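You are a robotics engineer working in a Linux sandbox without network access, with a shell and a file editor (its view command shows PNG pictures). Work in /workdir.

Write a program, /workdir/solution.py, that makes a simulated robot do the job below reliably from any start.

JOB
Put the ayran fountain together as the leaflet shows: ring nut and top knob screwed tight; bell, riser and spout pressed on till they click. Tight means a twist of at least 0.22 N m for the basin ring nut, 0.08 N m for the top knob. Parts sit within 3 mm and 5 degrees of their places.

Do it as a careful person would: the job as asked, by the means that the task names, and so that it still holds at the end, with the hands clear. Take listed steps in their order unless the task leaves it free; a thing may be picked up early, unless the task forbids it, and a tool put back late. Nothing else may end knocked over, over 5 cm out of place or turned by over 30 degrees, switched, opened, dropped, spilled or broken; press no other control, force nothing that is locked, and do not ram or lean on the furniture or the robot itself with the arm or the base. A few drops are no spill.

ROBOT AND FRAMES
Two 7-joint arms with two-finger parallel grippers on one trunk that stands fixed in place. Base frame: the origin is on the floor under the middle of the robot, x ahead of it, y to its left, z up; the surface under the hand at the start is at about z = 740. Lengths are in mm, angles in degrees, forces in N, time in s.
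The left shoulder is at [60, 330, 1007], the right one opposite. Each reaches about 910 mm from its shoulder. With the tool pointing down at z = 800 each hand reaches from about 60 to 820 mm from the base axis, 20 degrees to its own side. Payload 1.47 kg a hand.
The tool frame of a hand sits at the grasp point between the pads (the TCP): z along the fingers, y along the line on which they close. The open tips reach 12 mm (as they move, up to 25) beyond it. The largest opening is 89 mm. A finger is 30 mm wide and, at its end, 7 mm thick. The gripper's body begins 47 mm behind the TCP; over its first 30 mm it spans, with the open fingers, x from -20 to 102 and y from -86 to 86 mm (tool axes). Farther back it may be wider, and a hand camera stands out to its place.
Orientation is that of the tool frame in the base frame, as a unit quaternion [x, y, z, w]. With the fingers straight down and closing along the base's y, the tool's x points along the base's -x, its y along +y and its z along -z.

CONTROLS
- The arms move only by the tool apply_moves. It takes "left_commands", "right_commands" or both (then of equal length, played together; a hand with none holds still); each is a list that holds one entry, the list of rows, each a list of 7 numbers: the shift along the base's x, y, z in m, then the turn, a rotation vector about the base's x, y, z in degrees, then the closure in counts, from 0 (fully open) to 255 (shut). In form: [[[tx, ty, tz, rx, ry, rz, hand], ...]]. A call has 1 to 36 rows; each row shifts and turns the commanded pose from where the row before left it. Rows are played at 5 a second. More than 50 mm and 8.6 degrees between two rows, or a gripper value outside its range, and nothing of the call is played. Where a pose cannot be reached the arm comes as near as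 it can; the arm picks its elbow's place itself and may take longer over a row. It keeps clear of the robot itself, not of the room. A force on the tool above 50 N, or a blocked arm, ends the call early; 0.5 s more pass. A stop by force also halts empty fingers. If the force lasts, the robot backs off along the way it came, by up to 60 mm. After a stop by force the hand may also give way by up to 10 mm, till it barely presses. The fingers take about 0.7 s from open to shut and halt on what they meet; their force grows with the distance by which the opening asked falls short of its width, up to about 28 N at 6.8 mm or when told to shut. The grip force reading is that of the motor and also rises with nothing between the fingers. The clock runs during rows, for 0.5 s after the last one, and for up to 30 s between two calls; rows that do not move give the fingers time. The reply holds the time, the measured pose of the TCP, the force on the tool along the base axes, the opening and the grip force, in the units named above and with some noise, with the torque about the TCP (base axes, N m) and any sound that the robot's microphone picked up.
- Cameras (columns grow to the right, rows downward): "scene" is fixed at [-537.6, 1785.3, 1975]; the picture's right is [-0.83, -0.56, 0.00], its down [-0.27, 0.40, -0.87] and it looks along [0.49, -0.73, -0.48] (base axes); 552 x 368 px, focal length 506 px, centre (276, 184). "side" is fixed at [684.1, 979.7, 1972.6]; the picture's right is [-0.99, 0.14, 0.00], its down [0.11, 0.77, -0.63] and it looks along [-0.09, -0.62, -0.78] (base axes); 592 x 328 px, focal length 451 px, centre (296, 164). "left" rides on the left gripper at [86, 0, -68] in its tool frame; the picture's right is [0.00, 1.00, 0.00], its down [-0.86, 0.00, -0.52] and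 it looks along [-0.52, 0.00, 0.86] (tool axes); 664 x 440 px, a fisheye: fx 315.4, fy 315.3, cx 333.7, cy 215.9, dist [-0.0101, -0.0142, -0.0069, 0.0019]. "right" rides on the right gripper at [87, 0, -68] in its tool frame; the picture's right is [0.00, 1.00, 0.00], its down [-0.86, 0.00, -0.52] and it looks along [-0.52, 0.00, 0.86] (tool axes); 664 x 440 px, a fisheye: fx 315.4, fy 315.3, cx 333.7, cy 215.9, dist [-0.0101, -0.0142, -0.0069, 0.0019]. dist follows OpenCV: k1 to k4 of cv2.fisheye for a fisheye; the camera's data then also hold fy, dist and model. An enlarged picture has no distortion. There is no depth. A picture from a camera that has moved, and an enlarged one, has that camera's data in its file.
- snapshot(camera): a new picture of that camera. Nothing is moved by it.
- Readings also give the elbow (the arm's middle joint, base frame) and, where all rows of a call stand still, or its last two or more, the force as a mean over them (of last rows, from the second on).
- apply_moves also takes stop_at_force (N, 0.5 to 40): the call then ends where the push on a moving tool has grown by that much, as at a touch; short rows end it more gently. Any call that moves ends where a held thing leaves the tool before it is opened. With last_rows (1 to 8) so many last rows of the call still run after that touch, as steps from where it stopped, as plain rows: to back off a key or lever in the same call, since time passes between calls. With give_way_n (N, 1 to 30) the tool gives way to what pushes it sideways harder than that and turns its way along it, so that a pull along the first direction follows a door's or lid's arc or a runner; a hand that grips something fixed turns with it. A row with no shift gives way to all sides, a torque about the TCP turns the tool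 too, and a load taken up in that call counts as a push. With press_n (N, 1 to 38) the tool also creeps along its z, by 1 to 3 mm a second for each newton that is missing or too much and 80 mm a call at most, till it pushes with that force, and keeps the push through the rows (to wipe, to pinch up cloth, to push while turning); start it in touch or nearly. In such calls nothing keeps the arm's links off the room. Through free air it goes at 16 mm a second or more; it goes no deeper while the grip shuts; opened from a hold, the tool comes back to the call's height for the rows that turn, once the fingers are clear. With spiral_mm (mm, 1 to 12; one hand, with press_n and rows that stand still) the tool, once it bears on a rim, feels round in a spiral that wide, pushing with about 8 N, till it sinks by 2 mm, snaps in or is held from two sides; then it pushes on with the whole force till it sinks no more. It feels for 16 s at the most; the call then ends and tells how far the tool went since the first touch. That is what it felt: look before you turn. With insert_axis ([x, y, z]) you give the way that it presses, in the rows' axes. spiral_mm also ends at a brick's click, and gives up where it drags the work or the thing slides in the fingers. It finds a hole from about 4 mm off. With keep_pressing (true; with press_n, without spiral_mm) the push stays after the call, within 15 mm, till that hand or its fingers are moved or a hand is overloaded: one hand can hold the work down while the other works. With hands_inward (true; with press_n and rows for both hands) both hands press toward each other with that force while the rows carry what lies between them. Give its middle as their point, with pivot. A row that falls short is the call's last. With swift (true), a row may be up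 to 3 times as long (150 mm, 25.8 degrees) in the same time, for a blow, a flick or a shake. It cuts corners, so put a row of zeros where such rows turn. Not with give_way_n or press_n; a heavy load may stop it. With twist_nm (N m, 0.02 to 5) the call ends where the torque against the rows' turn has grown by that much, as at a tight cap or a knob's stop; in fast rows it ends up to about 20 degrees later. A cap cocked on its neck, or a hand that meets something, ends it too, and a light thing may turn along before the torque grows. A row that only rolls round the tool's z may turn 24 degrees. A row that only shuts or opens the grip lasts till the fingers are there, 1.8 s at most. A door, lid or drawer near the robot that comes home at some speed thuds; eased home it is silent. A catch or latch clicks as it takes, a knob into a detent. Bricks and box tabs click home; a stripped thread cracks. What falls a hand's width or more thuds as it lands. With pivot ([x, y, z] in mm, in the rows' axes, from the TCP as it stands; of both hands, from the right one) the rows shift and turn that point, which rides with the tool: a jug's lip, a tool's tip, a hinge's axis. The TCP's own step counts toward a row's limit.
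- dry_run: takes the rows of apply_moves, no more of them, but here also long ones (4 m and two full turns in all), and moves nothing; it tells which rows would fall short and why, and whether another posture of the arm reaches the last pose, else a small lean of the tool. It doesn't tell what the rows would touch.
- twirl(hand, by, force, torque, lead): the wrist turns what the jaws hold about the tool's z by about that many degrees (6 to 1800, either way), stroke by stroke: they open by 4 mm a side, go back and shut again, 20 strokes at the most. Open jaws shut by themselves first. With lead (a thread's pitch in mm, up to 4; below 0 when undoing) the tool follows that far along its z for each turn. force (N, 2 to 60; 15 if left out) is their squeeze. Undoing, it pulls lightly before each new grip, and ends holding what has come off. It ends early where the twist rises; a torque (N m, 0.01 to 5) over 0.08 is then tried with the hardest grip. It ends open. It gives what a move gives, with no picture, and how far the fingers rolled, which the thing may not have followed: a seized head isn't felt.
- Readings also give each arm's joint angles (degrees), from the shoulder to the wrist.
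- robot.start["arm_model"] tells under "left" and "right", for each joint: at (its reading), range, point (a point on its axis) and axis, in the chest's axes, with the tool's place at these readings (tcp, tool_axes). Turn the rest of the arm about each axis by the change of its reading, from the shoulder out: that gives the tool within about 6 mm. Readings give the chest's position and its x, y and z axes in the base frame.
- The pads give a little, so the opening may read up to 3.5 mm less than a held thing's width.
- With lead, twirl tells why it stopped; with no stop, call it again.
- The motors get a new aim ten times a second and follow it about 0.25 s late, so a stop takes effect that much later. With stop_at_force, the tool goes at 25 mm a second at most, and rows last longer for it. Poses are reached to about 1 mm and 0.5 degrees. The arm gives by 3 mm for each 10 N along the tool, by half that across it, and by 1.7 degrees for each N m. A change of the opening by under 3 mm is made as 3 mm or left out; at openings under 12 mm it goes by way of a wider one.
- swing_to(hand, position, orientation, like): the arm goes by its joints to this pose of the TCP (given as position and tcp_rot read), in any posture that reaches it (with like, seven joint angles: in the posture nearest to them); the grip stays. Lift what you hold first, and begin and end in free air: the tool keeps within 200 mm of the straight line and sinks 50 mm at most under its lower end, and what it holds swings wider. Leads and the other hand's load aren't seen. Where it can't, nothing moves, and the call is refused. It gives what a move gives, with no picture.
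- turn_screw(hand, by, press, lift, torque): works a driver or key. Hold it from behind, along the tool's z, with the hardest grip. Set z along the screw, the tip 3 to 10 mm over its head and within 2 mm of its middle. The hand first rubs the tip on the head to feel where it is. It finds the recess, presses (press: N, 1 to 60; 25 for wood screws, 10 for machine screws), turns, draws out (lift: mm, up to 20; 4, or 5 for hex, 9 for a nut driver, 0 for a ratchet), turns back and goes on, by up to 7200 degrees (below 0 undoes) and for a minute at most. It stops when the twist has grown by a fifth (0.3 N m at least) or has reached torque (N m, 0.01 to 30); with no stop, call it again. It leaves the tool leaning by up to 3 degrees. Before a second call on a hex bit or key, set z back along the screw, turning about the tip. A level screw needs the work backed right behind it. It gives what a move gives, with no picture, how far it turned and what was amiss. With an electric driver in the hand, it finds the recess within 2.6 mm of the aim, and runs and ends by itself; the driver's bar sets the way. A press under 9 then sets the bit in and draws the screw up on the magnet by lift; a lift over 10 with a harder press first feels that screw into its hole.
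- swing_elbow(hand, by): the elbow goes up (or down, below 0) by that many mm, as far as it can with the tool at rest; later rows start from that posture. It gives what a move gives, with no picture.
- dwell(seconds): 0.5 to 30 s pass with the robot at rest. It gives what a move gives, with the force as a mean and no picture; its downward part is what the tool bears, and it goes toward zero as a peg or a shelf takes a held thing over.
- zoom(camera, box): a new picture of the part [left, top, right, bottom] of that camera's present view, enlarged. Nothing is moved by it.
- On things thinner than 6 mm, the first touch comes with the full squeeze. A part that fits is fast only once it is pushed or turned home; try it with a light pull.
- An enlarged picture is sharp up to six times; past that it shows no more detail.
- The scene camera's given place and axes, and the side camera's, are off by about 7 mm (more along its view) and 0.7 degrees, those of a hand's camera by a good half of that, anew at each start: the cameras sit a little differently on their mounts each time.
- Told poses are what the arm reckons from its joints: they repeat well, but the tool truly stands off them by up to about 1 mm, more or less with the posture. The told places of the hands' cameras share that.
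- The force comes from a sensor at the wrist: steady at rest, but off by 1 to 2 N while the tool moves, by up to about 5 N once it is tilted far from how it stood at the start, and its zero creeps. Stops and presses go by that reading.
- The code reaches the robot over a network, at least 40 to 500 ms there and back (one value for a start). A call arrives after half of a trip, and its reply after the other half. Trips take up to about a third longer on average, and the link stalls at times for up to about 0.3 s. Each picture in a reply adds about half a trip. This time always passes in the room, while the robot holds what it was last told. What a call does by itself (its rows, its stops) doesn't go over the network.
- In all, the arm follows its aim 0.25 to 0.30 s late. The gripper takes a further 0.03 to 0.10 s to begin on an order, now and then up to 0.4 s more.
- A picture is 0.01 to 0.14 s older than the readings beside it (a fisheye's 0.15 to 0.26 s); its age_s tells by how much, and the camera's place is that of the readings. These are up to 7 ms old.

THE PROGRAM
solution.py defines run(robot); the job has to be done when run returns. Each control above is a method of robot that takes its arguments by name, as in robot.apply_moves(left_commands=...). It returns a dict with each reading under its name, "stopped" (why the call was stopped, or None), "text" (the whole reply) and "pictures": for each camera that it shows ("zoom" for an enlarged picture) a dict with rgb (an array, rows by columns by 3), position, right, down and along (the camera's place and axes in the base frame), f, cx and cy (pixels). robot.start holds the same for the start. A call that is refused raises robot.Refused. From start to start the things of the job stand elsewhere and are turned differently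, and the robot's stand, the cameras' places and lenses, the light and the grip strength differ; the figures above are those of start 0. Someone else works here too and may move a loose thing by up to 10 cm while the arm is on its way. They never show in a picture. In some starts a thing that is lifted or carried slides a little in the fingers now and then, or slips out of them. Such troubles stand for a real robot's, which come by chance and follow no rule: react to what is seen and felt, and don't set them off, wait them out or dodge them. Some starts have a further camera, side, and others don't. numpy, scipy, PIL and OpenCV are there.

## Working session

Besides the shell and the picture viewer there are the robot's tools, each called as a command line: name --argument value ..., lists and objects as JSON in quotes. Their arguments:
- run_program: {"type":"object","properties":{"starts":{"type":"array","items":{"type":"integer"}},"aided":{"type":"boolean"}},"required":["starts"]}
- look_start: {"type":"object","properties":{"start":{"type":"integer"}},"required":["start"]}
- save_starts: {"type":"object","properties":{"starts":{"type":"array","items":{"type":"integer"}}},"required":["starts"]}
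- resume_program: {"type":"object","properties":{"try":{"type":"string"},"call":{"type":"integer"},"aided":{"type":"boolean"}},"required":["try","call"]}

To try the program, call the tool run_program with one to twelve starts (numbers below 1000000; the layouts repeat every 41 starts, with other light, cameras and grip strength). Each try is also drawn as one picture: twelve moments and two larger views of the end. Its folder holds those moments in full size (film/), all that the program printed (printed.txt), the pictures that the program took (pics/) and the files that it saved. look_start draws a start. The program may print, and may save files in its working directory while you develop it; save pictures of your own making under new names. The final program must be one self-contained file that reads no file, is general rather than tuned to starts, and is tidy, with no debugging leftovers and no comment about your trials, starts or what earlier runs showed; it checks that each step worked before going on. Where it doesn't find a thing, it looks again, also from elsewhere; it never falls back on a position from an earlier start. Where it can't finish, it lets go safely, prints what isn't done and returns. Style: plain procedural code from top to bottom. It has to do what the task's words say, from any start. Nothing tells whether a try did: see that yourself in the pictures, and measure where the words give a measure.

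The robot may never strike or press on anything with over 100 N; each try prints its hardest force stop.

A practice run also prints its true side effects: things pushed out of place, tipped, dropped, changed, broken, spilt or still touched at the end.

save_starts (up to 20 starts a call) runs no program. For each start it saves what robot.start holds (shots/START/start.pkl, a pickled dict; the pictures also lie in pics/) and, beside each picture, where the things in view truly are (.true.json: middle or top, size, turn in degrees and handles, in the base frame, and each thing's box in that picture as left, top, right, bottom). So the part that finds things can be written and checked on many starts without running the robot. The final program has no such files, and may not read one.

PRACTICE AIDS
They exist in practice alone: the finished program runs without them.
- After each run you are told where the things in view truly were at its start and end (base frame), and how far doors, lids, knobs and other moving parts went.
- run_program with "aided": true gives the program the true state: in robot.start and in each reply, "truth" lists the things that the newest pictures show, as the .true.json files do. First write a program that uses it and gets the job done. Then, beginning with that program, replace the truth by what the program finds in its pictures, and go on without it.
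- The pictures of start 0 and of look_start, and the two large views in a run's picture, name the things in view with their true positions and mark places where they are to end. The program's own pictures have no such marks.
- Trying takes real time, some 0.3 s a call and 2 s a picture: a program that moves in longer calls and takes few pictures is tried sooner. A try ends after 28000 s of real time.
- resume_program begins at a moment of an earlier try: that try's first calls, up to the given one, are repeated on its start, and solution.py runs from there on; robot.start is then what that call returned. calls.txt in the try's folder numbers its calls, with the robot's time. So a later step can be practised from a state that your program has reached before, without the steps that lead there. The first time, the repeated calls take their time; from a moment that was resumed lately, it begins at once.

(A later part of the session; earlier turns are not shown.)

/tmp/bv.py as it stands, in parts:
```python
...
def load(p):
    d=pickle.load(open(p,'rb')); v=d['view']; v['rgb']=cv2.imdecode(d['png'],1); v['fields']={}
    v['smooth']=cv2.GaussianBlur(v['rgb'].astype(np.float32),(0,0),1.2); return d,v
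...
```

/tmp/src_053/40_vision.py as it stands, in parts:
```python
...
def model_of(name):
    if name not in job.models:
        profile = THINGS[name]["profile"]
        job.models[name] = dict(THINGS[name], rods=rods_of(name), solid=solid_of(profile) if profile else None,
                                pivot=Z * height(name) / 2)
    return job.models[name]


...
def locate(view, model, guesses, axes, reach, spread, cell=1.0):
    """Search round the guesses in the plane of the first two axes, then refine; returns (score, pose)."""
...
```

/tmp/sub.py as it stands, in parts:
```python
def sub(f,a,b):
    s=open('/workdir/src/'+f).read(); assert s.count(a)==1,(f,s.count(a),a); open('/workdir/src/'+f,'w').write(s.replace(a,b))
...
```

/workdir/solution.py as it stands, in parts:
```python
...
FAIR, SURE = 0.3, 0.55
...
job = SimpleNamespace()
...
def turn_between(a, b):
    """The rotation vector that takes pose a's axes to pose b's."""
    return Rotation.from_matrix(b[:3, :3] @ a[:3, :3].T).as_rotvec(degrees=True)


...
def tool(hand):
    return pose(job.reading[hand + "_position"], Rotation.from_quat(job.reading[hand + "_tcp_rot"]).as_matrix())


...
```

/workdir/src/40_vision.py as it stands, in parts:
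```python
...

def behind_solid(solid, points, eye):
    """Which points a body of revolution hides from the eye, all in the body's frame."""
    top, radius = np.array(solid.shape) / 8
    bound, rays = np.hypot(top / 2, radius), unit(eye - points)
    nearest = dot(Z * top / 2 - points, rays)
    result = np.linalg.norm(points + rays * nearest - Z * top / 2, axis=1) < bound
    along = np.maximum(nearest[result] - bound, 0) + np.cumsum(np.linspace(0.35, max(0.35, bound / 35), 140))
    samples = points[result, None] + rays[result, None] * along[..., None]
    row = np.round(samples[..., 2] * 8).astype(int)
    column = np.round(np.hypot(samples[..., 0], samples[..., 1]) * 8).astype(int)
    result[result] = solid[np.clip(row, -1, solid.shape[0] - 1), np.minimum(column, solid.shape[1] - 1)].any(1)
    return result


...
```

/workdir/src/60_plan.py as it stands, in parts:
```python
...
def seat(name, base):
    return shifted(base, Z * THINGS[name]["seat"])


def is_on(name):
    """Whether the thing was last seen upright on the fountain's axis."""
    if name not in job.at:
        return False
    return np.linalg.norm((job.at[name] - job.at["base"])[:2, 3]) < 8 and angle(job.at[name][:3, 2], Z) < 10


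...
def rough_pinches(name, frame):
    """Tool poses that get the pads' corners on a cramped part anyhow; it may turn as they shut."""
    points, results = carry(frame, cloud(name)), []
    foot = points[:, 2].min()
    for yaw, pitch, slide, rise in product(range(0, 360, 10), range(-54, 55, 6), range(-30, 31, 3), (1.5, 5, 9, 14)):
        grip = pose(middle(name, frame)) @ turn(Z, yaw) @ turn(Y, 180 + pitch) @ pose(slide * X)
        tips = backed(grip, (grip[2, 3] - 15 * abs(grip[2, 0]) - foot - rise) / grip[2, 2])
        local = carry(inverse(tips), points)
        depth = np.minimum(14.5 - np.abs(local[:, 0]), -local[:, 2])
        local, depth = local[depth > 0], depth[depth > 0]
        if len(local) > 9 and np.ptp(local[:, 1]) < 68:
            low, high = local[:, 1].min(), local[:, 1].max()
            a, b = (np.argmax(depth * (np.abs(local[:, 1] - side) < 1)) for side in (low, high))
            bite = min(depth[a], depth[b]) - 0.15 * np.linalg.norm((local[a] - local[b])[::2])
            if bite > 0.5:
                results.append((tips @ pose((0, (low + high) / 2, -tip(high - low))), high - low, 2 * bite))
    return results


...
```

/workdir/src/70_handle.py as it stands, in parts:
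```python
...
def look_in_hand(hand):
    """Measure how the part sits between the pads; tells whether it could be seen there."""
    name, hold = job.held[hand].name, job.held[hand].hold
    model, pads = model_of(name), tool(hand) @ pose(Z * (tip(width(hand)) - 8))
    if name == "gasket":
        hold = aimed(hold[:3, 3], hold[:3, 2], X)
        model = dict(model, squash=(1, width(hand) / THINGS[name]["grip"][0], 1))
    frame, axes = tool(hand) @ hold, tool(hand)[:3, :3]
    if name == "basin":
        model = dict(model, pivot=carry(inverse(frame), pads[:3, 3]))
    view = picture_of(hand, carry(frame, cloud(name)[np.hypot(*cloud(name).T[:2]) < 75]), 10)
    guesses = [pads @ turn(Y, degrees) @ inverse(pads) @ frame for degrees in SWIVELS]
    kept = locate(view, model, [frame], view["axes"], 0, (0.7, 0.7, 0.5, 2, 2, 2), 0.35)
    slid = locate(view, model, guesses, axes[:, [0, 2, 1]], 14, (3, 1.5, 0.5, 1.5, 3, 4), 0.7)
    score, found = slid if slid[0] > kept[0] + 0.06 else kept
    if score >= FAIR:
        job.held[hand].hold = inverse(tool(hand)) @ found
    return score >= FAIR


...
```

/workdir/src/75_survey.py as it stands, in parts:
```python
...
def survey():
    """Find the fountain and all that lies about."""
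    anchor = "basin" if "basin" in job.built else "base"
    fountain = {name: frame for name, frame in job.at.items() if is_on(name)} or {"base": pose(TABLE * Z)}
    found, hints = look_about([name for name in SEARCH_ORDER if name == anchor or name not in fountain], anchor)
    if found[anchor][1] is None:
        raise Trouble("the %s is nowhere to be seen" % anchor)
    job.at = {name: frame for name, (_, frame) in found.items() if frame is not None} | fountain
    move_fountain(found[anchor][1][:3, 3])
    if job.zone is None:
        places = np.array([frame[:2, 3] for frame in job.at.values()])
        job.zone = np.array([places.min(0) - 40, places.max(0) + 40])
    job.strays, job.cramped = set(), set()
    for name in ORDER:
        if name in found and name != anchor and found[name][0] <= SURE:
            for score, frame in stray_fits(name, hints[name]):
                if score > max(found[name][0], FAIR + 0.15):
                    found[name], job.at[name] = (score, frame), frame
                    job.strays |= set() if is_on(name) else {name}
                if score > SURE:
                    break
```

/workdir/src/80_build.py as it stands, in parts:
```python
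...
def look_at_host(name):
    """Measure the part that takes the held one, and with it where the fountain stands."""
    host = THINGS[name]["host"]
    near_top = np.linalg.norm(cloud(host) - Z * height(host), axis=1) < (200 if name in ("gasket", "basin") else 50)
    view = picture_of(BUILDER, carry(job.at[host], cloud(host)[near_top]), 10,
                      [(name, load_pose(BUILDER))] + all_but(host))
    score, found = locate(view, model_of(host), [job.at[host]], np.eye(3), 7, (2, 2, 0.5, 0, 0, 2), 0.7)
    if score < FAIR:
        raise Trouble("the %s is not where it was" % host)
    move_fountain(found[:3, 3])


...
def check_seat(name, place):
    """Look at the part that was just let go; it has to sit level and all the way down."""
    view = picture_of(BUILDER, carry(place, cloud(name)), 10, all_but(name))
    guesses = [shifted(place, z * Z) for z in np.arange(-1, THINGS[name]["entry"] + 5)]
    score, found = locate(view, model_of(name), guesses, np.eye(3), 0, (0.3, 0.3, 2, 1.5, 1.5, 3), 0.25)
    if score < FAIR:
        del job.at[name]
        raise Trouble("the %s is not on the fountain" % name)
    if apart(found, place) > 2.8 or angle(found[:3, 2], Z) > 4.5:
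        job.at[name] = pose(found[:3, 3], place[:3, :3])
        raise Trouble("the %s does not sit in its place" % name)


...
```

View /tmp/m.png

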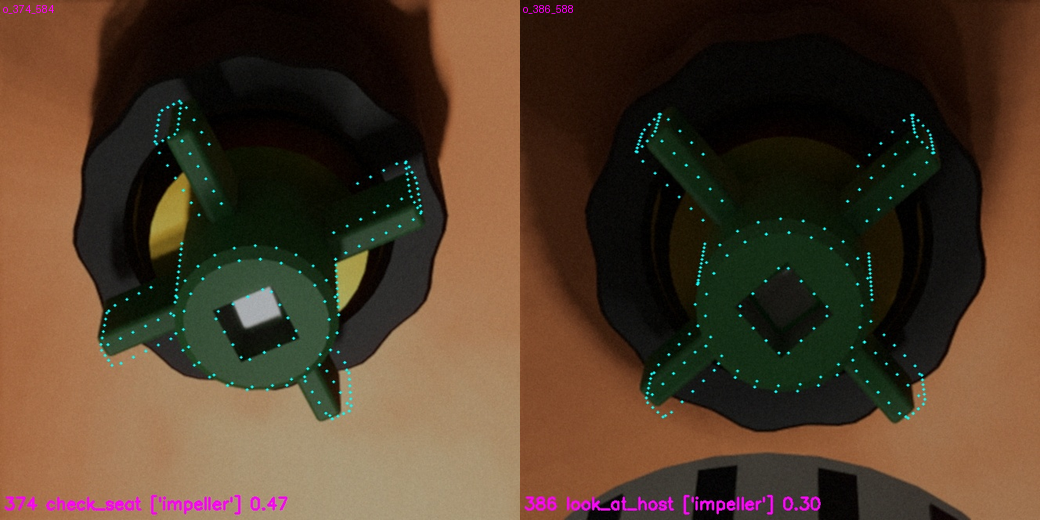

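```bash
cd /workdir; grep -n "def model_of" -A16 src/40_vision.py; sed -n 946p solution.py; cat > /tmp/e.py <<'E'
exec(open('/tmp/sub.py').read())
sub('40_vision.py','''def behind_solid(''','''def spinning(name):
    """The model of a part that may have turned about its axis, between the pads or on its seat."""
    model = model_of(name)
    return dict(model, spins=model.get("spins", range(-40, 41, 4) if model["rods"] else [0]))


def behind_solid(''')
sub('70_handle.py','model, pads = model_of(name), tool(hand)','model, pads = spinning(name), tool(hand)')
sub('80_build.py','locate(view, model_of(host), [job.at[host]]','locate(view, spinning(host), [job.at[host]]')
sub('80_build.py','locate(view, model_of(name), guesses, np.eye(3), 0,','locate(view, spinning(name), guesses, np.eye(3), 0,')
sub('75_survey.py','''                    found[name], job.at[name] = (score, frame), frame
                    job.strays |= set() if is_on(name) else {name}
                if score > SURE:
                    break
''','''                    found[name], job.at[name] = (score, frame), frame
                    job.strays.add(name)
                if score > SURE:
                    break
    job.strays = {name for name in job.strays if not is_on(name)}
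''')
sub('60_plan.py','''    for yaw, pitch, slide, rise in product(range(0, 360, 10), range(-54, 55, 6), range(-30, 31, 3), (1.5, 5, 9, 14)):''','''    for yaw, pitch, slide, rise in product(range(0, 360, 10), range(-54, 55, 6), range(-30, 31, 3), (2, 5, 9, 14)):''')
E
python3 /tmp/e.py; tools/b.sh; python3 tools/unused.py; cat > /tmp/t4.py <<'E'
exec(open('/tmp/bv.py').read())
import glob
for n,sp,cell,reach in ((386,(2,2,0.5,0,0,2),0.7,7),(279,(0.7,0.7,0.5,2,2,2),0.35,0),(300,(0.7,0.7,0.5,2,2,2),0.35,0),(364,(0.7,0.7,0.5,2,2,2),0.35,0)):
    d,v=load(sorted(glob.glob('/workdir/runs/053_start107/v_%03d_*.pkl'%n))[0])
    s,f=locate(v,spinning('impeller'),[d['found']],np.eye(3) if reach else v['axes'],reach,sp,cell); print(n,d['score'],s,turn_between(d['found'],f).round(1),(f-d['found'])[:3,3].round(2))
E
python3 /tmp/t4.py
```

```text
10:def model_of(name):
11-    if name not in job.models:
12-        profile = THINGS[name]["profile"]
13-        job.models[name] = dict(THINGS[name], rods=rods_of(name), solid=solid_of(profile) if profile else None,
14-                                pivot=Z * height(name) / 2)
15-    return job.models[name]
16-
17-
18-def behind_solid(solid, points, eye):
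19-    """Which points a body of revolution hides from the eye, all in the body's frame."""
20-    top, radius = np.array(solid.shape) / 8
21-    bound, rays = np.hypot(top / 2, radius), unit(eye - points)
22-    nearest = dot(Z * top / 2 - points, rays)
23-    result = np.linalg.norm(points + rays * nearest - Z * top / 2, axis=1) < bound
24-    along = np.maximum(nearest[result] - bound, 0) + np.cumsum(np.linspace(0.35, max(0.35, bound / 35), 140))
25-    samples = points[result, None] + rays[result, None] * along[..., None]
26-    row = np.round(samples[..., 2] * 8).astype(int)
            fits = gap >= 3 - (name in job.cramped) and lowest(grip, boxes) > TABLE + 1 and gap_to_boxes(grip, boxes, own) > 0.8
long [952] lines 1825
386 0.29984838 0.66121805 [-0. -0. -4.] [-0.22  0.08 -0.78]
279 0.3896938 0.77244365 [ 0.1 -0.7 16.3] [0.26 0.   0.04]
300 0.27543095 0.7641281 [-0.9 -1.9 20. ] [-0.15  0.19 -0.12]
364 0.74968565 0.74495494 [ 0.1 -0.  -0. ] [-0.12  0.02 -0.14]
```

```bash
cd /workdir; ls; wc -l src/*.py; awk 'length>120 {print FILENAME": "FNR": "length}' solution.py; cat tools/b.sh
```

```text
pics
runs
shots
solution.py
src
start0
tools
  138 src/10_const.py
   95 src/20_geom.py
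  158 src/30_motion.py
  269 src/40_vision.py
   51 src/50_camera.py
  353 src/60_plan.py
  278 src/70_handle.py
  182 src/75_survey.py
  301 src/80_build.py
  125 src/xlib.py
 1950 total
solution.py: 952: 128
#!/bin/bash
# build solution.py from the modules; with + the dev harness and stdin are appended
cd /workdir; cat src/[1-9]*.py > solution.py
if [ "$1" = "+" ]; then cat tools/dev.py - >> solution.py; fi
python3 -c "import ast;ast.parse(open('/workdir/solution.py').read())"
```

```bash
cd /workdir; cat src/75_survey.py; cat tools/dev.py
```

```text
# ------------------------------------------------------------ finding things
def coloured(view, colour):
    """The pixels that may belong to a thing of this colour; grey things only show by their edges."""
    balanced = view["smooth"] / np.median(view["smooth"], axis=(0, 1))
    hue, saturation, value = cv2.split(cv2.cvtColor(balanced.astype(np.float32), cv2.COLOR_RGB2HSV))
    if colour in HUES:
        return (np.abs((hue - HUES[colour] + 180) % 360 - 180) < 8 + 15 * (colour == "green")) & (saturation > 0.2)
    pale = cv2.dilate(saturation, np.ones((7, 7))) < 0.25
    return pale & (value < 0.5 if colour == "black" else np.abs(edge_field(view, 1)) > 0.6)


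def likely_spots(view, name, level, known):
    """Spots at this level where the picture shows most of the thing's colour, the known things aside."""
    if name == "leaflet":
        return np.array([(850, y, level) for y in range(-300, 301, 150)])
    mask = coloured(view, THINGS[name]["colour"]).astype(np.uint8)
    for thing, frame in known.items():
        hull = cv2.convexHull(np.clip(project(view, carry(frame, cloud(thing))), -9e3, 9e3).astype(np.int32))
        cv2.fillConvexPoly(mask, hull, 0)
        cv2.polylines(mask, [hull], True, 0, 7)
    spots = np.stack(np.meshgrid(np.arange(220, 980, 2.0), np.arange(-720, 720, 2.0), level), -1)[:, :, 0]
    middles = spots + Z * min(height(name) / 2, 20)
    pixels = project(view, middles).astype(np.float32)
    found = cv2.remap(mask, pixels[..., 0], pixels[..., 1], cv2.INTER_NEAREST) > 0
    found[found] = ~hidden(view, middles[found])
    share, around = (cv2.GaussianBlur(found.astype(np.float32), (0, 0), blur)
                     for blur in (min(size(name), 60) / 4, size(name)))
    peaks = (share - around > 0.04) & (share == cv2.dilate(share, np.ones((21, 21))))
    return spots[peaks][np.argsort((around - share)[peaks])][:4]


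def scan(view, name, spot, reach, cell):
    """The best fit of the thing near the spot, whichever way it may rest; what is hidden counts against it."""
    fold, step = THINGS[name].get("fold"), 180 * cell / max(size(name), 25)
    fits = []
    for rest in rests_of(name):
        span = 360 if 0 < rest[1] < 170 else 360 / fold if fold else step
        yaws = np.arange(-24, 24, step) if name == "leaflet" else np.arange(0, span, step)
        for sector in np.array_split(yaws, 1 + 5 * (span == 360 and cell == 1)):
            guesses = [resting(name, spot, yaw, rest) for yaw in sector]
            fits.append(locate(dict(view, hands=[]), model_of(name), guesses, np.eye(3), reach,
                               (3, 3, 0.3, 0, 0, 6), cell))
    return best_of(fits)


def find(hand, wide, name, spots):
    """Look for the thing at these spots of a wide picture, then in enlarged ones; returns the fair fits."""
    reach, coarse, fine = (120, 4, 1.5) if name == "leaflet" else (10 + 0.4 * size(name), 2, 1)
    fits = []
    for score, frame in sorted([scan(wide, name, spot, reach, coarse) for spot in spots], key=lambda fit: -fit[0]):
        if score < (0.45 if fits else 0.15) or any(fit[0] > SURE + 0.05 and not upset(name, fit[1]) for fit in fits):
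            break
        points, level = carry(frame, cloud(name)), spots[0][2]
        close = picture_of(hand, points[points[:, 2] < level + 130], 15)
        fits.append(scan(close, name, np.r_[middle(name, frame)[:2], level], 12, fine))
    return [fit for fit in fits if fit[0] > FAIR]


def confirmed(name, fits, earlier):
    """The fits that count; odd lines can pass for an upset part, so that has to be seen from two places."""
    for score, frame in fits:
        alike = [fit for fit in earlier if nearest_rest(name, fit[1]) == nearest_rest(name, frame)
                 and np.linalg.norm(middle(name, fit[1]) - middle(name, frame)) < 8]
        if alike or not upset(name, frame):
            yield best_of([(score, frame), *alike])


def move_camera(hand, position, outward):
    """Bring the hand's camera here, looking down and by this slope toward the hand's own side."""
    park(other(hand))
    camera = aimed(position, (0, outward * SIDE[hand], -1), -SIDE[hand] * X)
    travel(hand, raised(hand, camera @ inverse(job.camera[hand]), 0))


def move_fountain(position):
    shift = np.r_[position[:2] - job.at["base"][:2, 3], 0]
    for name in list(filter(is_on, job.at)):
        job.at[name] = shifted(job.at[name], shift)


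def views_round(floor, points):
    """Pictures of these points from all round a spot."""
    hand = BUILDER if floor[1] > -40 else HELPER
    park(other(hand))
    for roll in range(-120, 121, 60):
        over = rolled(hand, np.r_[floor[:2], max(floor[2], TABLE + 60) + 220], -Z, roll)
        travel(hand, raised(hand, over @ pose(40 * X), 0))
        yield picture_of(hand, points, 25)


def views_into(bowl):
    """Pictures of the bowl from all round, which the bowl's outline brings into agreement."""
    frame, views, seen_at = job.at[bowl], [], []
    for view in views_round(carry(frame, Z * BOWLS[bowl]), carry(frame, cloud(bowl))):
        score, found = locate(view, model_of(bowl), [frame], np.eye(3), 12, (3, 3, 0.1, 0, 0, 0))
        if score > FAIR:
            views.append(view)
            seen_at.append(found[:3, 3])
    place = np.mean(seen_at or [frame[:3, 3]], axis=0)
    if is_on(bowl):
        move_fountain(place)
    else:
        job.at[bowl] = pose(place)
    return [dict(view, eye=view["eye"] + place - spot) for view, spot in zip(views, seen_at)]


def find_stray(name, views, floor, reach):
    """Look near a spot for a part that may lie or lean there in any way; returns (score, pose)."""
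    model = model_of(name)
    guesses = [resting(name, floor, yaw, rest) for rest in rests_of(name) for yaw in range(0, 360, 12)]
    for yaw, tilt, level, spin in qmc.Halton(4, scramble=False).random(1400 if model["rods"] else 700):
        upward = 1 - tilt * (1 if "reversible" in THINGS[name] else 2)
        frame = turn(Z, 360 * yaw) @ turn(Y, np.degrees(np.arccos(upward))) @ turn(Z, 360 * spin)
        frame = grounded(name, pose(floor) @ frame @ pose(-model["pivot"]))
        guesses.append(shifted(frame, Z * (floor[2] - TABLE + size(name) * level ** 2)))
    if np.linalg.norm((floor - job.at["base"][:3, 3])[:2]) < 8:
        guesses += [seat(name, job.at["base"]) @ pose(rise * Z) @ turn(Z, yaw)
                    for rise in (2, 10) for yaw in range(0, 180, 15)]
    return best_of([triangulate(view, views, model, rough)
                    for view in views for rough in sightings(view, model, guesses, grid(X, Y, reach, 2.5), 2.5)])


def stray_fits(name, hints):
    """Fits of a missing part in whatever it may have fallen into, then where the most hints of it agree."""
    for bowl, floor in BOWLS.items():
        if bowl in job.at and bowl != name and (bowl != "base" or "basin" not in job.built):
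            views = views_into(bowl)
            yield find_stray(name, views, carry(job.at[bowl], Z * floor), 0.8 * size(bowl))
    hints = np.reshape(hints, (-1, 3))
    hints = hints[((hints[:, :2] > job.zone[0] - 100) & (hints[:, :2] < job.zone[1] + 100)).all(1)]
    for _ in range(3):
        group = max(np.linalg.norm(hints[:, None] - hints, axis=2) < 20, key=sum, default=[])
        if sum(group) >= 2:
            spot, hints = hints[group].mean(0), hints[~group]
            views = list(views_round(spot, spot + grid(X, Y, size(name) + 30, 10) + Z * size(name) / 2))
            yield find_stray(name, views, spot, 20 + 0.5 * size(name))


def look_about(names, anchor):
    """Look for these things from one place after another; returns their best fits, and hints of where they are."""
    found, seen, hints = ({name: nothing for name in names} for nothing in ((0.0, None), [], []))
    for hand, x, y in LOOKOUTS:
        wanted = [name for name in names if found[name][0] <= SURE]
        if not wanted:
            break
        move_camera(hand, (x, y, 1160), 0.27)
        corners = [(x + dx, y + SIDE[hand] * dy, TABLE) for dx, dy in ((-350, 0), (380, 0), (0, -270), (0, 330))]
        wide = picture_of(hand, corners, 0)
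        for name in wanted:
            known = {thing: frame for thing, (score, frame) in found.items() if score > SURE}
            spots = likely_spots(wide, name, TABLE + THINGS[name]["seat"] if name == anchor else TABLE, known)
            fits = find(hand, wide, name, spots)
            found[name] = best_of([found[name], *confirmed(name, fits, seen[name])])
            seen[name] = seen[name] + fits
            hints[name] = [*hints[name], *spots, *((*middle(name, frame)[:2], TABLE) for _, frame in fits)]
    return found, hints


def survey():
    """Find the fountain and all that lies about."""
    anchor = "basin" if "basin" in job.built else "base"
    fountain = {name: frame for name, frame in job.at.items() if is_on(name)} or {"base": pose(TABLE * Z)}
    found, hints = look_about([name for name in SEARCH_ORDER if name == anchor or name not in fountain], anchor)
    if found[anchor][1] is None:
        raise Trouble("the %s is nowhere to be seen" % anchor)
    job.at = {name: frame for name, (_, frame) in found.items() if frame is not None} | fountain
    move_fountain(found[anchor][1][:3, 3])
    if job.zone is None:
        places = np.array([frame[:2, 3] for frame in job.at.values()])
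        job.zone = np.array([places.min(0) - 40, places.max(0) + 40])
    job.strays, job.cramped = set(), set()
    for name in ORDER:
        if name in found and name != anchor and found[name][0] <= SURE:
            for score, frame in stray_fits(name, hints[name]):
                if score > max(found[name][0], FAIR + 0.15):
                    found[name], job.at[name] = (score, frame), frame
                    job.strays.add(name)
                if score > SURE:
                    break
    job.strays = {name for name in job.strays if not is_on(name)}




# ---- dev harness
import pickle, os, sys, time
NAMES={"base":"fountain base","gasket":"basin gasket","basin":"copper basin","ring nut":"basin ring nut","impeller":"pump impeller","bell":"pump bell","riser":"riser tube","dish":"foam dish","spout":"twin spout","knob":"top knob","stand":"tube stand","leaflet":"leaflet"}
DEV=SimpleNamespace(n=0,truth={},pic=0,log=None,verbose=True,keep=False)
def log(*a):
    if DEV.log is None: DEV.log=open('log.txt','w')
    print(*a,file=DEV.log,flush=True)
def eat(r):
    tr=r.get('truth')
    if isinstance(tr,dict): tr=tr.get('things',tr)
    for t in tr or []: DEV.truth[t['name']]=t
_call=call
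def call(control,**a):
    r=_call(control,**a); DEV.n+=1; eat(r)
    if control not in('zoom','snapshot'):
        h=a.get('hand') or ('left' if 'left_commands' in a else 'right')
        opts={k:v for k,v in a.items() if not k.endswith('commands') and k not in('hand','orientation','like','insert_axis')}
        if 'position' in opts: opts={'to':[round(x,1) for x in opts['position']]}
        extra=[l for l in r['text'].split('\n') if not l.startswith(('left_','right_','chest','time','left joints allow','right joints allow')) and l.strip()]
        if h+'_position' in r:
            log(DEV.n,'t%.0f'%r['time'],control[:5],h[0],opts or '',len(a[h+'_commands'][0]) if control=='apply_moves' else '',r[h+'_position'],'F',r[h+'_wrist_force'],'T',r[h+'_ft_torque'],'w',r[h+'_gripper_width'],'g',r[h+'_finger_force'],'J',[round(x) for x in r[h+'_joint angles']],'E',[round(x) for x in r[h+'_elbow']],'|',' / '.join(extra).replace('the force on the tool changed by as much as was asked','TOUCH').replace("; the commanded pose now lies on the row's line, as far along as the tool got",'').replace('; the commanded pose is now the measured one',''))
        else: log(DEV.n,control,r['text'])
    return r
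def overlay(view,model,frame,tag):
    im=view['rgb'].copy()
    try:
        p,_=outline(view,model,frame)
        for u,v in project(view,p): cv2.circle(im,(int(u*16),int(v*16)),20,(0,255,255),-1,cv2.LINE_AA,4)
    except Exception as e: log('overlay',e)
    cv2.putText(im,tag,(5,650),0,.7,(255,0,255),2)
    cv2.imwrite('o_%03d_%d.jpg'%(DEV.n,DEV.pic),im[...,::-1]); DEV.pic+=1
_locate=locate
def locate(view,model,guesses,*a,**k):
    s,f=_locate(view,model,guesses,*a,**k)
    name=[n for n,m in job.models.items() if m['solid'] is model['solid']]; who=sys._getframe(1).f_code.co_name
    if DEV.verbose and f is not None and (who!='scan' or sys._getframe(2).f_code.co_name=='find' and a[-1]<2):
        g=guesses[0] if who=='look_in_hand' else guesses[len(guesses)//2]
        ax=tool(sys._getframe(1).f_locals['hand'])[:3,:3] if who=='look_in_hand' else np.eye(3)
        log(DEV.n,'FIT',who,name,'%.2f'%s,'at',f[:3,3].round(1),'moved',((f[:3,3]-g[:3,3])@ax).round(1),(turn_between(g,f)@ax).round(1))
        pickle.dump(dict(view={k:v for k,v in view.items() if k not in('smooth','fields','rgb')},png=cv2.imencode('.png',view['rgb'])[1],name=name,who=who,found=f,guess=g,score=s),open('v_%03d_%d.pkl'%(DEV.n,DEV.pic),'wb')) if DEV.keep else 0
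        overlay(view,model,f,'%d %s %s %.2f'%(DEV.n,who,name,s))
    return s,f
def checkpoint(tag):
    log('== checkpoint',tag,'call',DEV.n)
    pickle.dump(({k:v for k,v in job.__dict__.items() if k!='robot'},DEV.n,DEV.truth),open('cp_%s.pkl'%tag.replace(' ','_'),'wb'))
def restore(robot,path):
    import glob; path=glob.glob('/workdir/runs/'+path)[0]
    d,DEV.n,DEV.truth=pickle.load(open(path,'rb')); job.__dict__.update(d); job.robot=robot; job.__dict__.setdefault("loose",0); job.models={}; job.clouds={}
    log('restored',path,DEV.n,job.reading['time'],robot.start.get('time'))
def seed_truth(robot,riser_heading):
    eat(robot.start)
    for n,tn in NAMES.items():
        if tn not in DEV.truth: continue
        t=DEV.truth[tn]; c=np.array(t['centre'],float)
        if n=='leaflet':
            F=pose([*c[:2],TABLE])@turn(Z,t['yaw']+90); job.at[n]=F@pose(-94*X); continue
        yaw={'spout':t['yaw']-90,'riser':riser_heading}.get(n,t['yaw'])
        job.at[n]=resting(n,np.r_[c[:2],TABLE],yaw,rests_of(n)[int(t['tilt']>45)])
def true_of(n):
    eat(job.robot.snapshot(camera='scene')); DEV.n+=1
    t=DEV.truth[NAMES[n]]; log('TRUE',n,t['centre'],'yaw',t['yaw'],'tilt',t['tilt'],t['foot_top_z'])
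def compare():
    for n,F in job.at.items():
        t=DEV.truth.get(NAMES[n])
        if t and n!='leaflet':
            log('CMP',n,'err',(middle(n,F)-t['centre']).round(1),'lies' if lies(F) else '','yaw %.0f'%heading(F[:3,2] if lies(F) else F[:3,0]),'true',t['yaw'])
        else: log('CMP',n,F[:3,3].round(0),'yaw %.1f'%heading(F[:3,0]), t and (t['centre'],t['yaw']))
def _wrap(fname):
    f=globals()[fname]
    def g(*a,**k):
        log('>>',fname,*[x for x in a if isinstance(x,(str,bool))],'call',DEV.n)
        if fname in('mount','survey','lay_out'): checkpoint(fname+'_'+''.join(x for x in a if isinstance(x,str))+'_%d'%DEV.n)
        try: r=f(*a,**k)
        except Exception as e:
            if not getattr(e,'seen',0): e.seen=1; log('!!',fname,type(e).__name__,e)
            raise
        if fname=='survey': compare()
        if fname=='lay_out': log('SITE',job.site[:3,3].round(0),'yaw %.0f'%heading(job.at['base'][:3,0]))
        if fname=='look_at_shaft': log('SHAFT yaw %.1f'%heading(job.at['base'][:3,0]))
        if fname=='lower': log('ABOVE %.1f'%above(a[1]))
        return r
    globals()[fname]=g
for _n in 'survey lay_out mount relocate slide_base hand_over set_down pick free_hands look_at_shaft lower set_on check_seat screw_knob snap_back'.split(): _wrap(_n)
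DEV.keep=True
class TimeUp(BaseException): pass
_call2=call
def call(control,**a):
    if job.reading['time']>DEV.cap: raise TimeUp()
    return _call2(control,**a)
DEV.cap=2100
_run=run
def run(robot):
    try: _run(robot)
    except TimeUp: print('DEV TIME CAP',job.built)
_fa=felt_axis
def felt_axis(p,idle):
    q=_fa(p,idle); log('FELT J7 %.0f'%joints(BUILDER)[6],'push',(side_push()-idle).round(1)[:2],'tool',(tool(BUILDER)[:3,3]-p).round(1)[:2],'g',job.reading['left_finger_force'],'w',width(BUILDER),'Tz',job.reading['left_ft_torque'][2],'->',q.round(2)[:2]); return q
```

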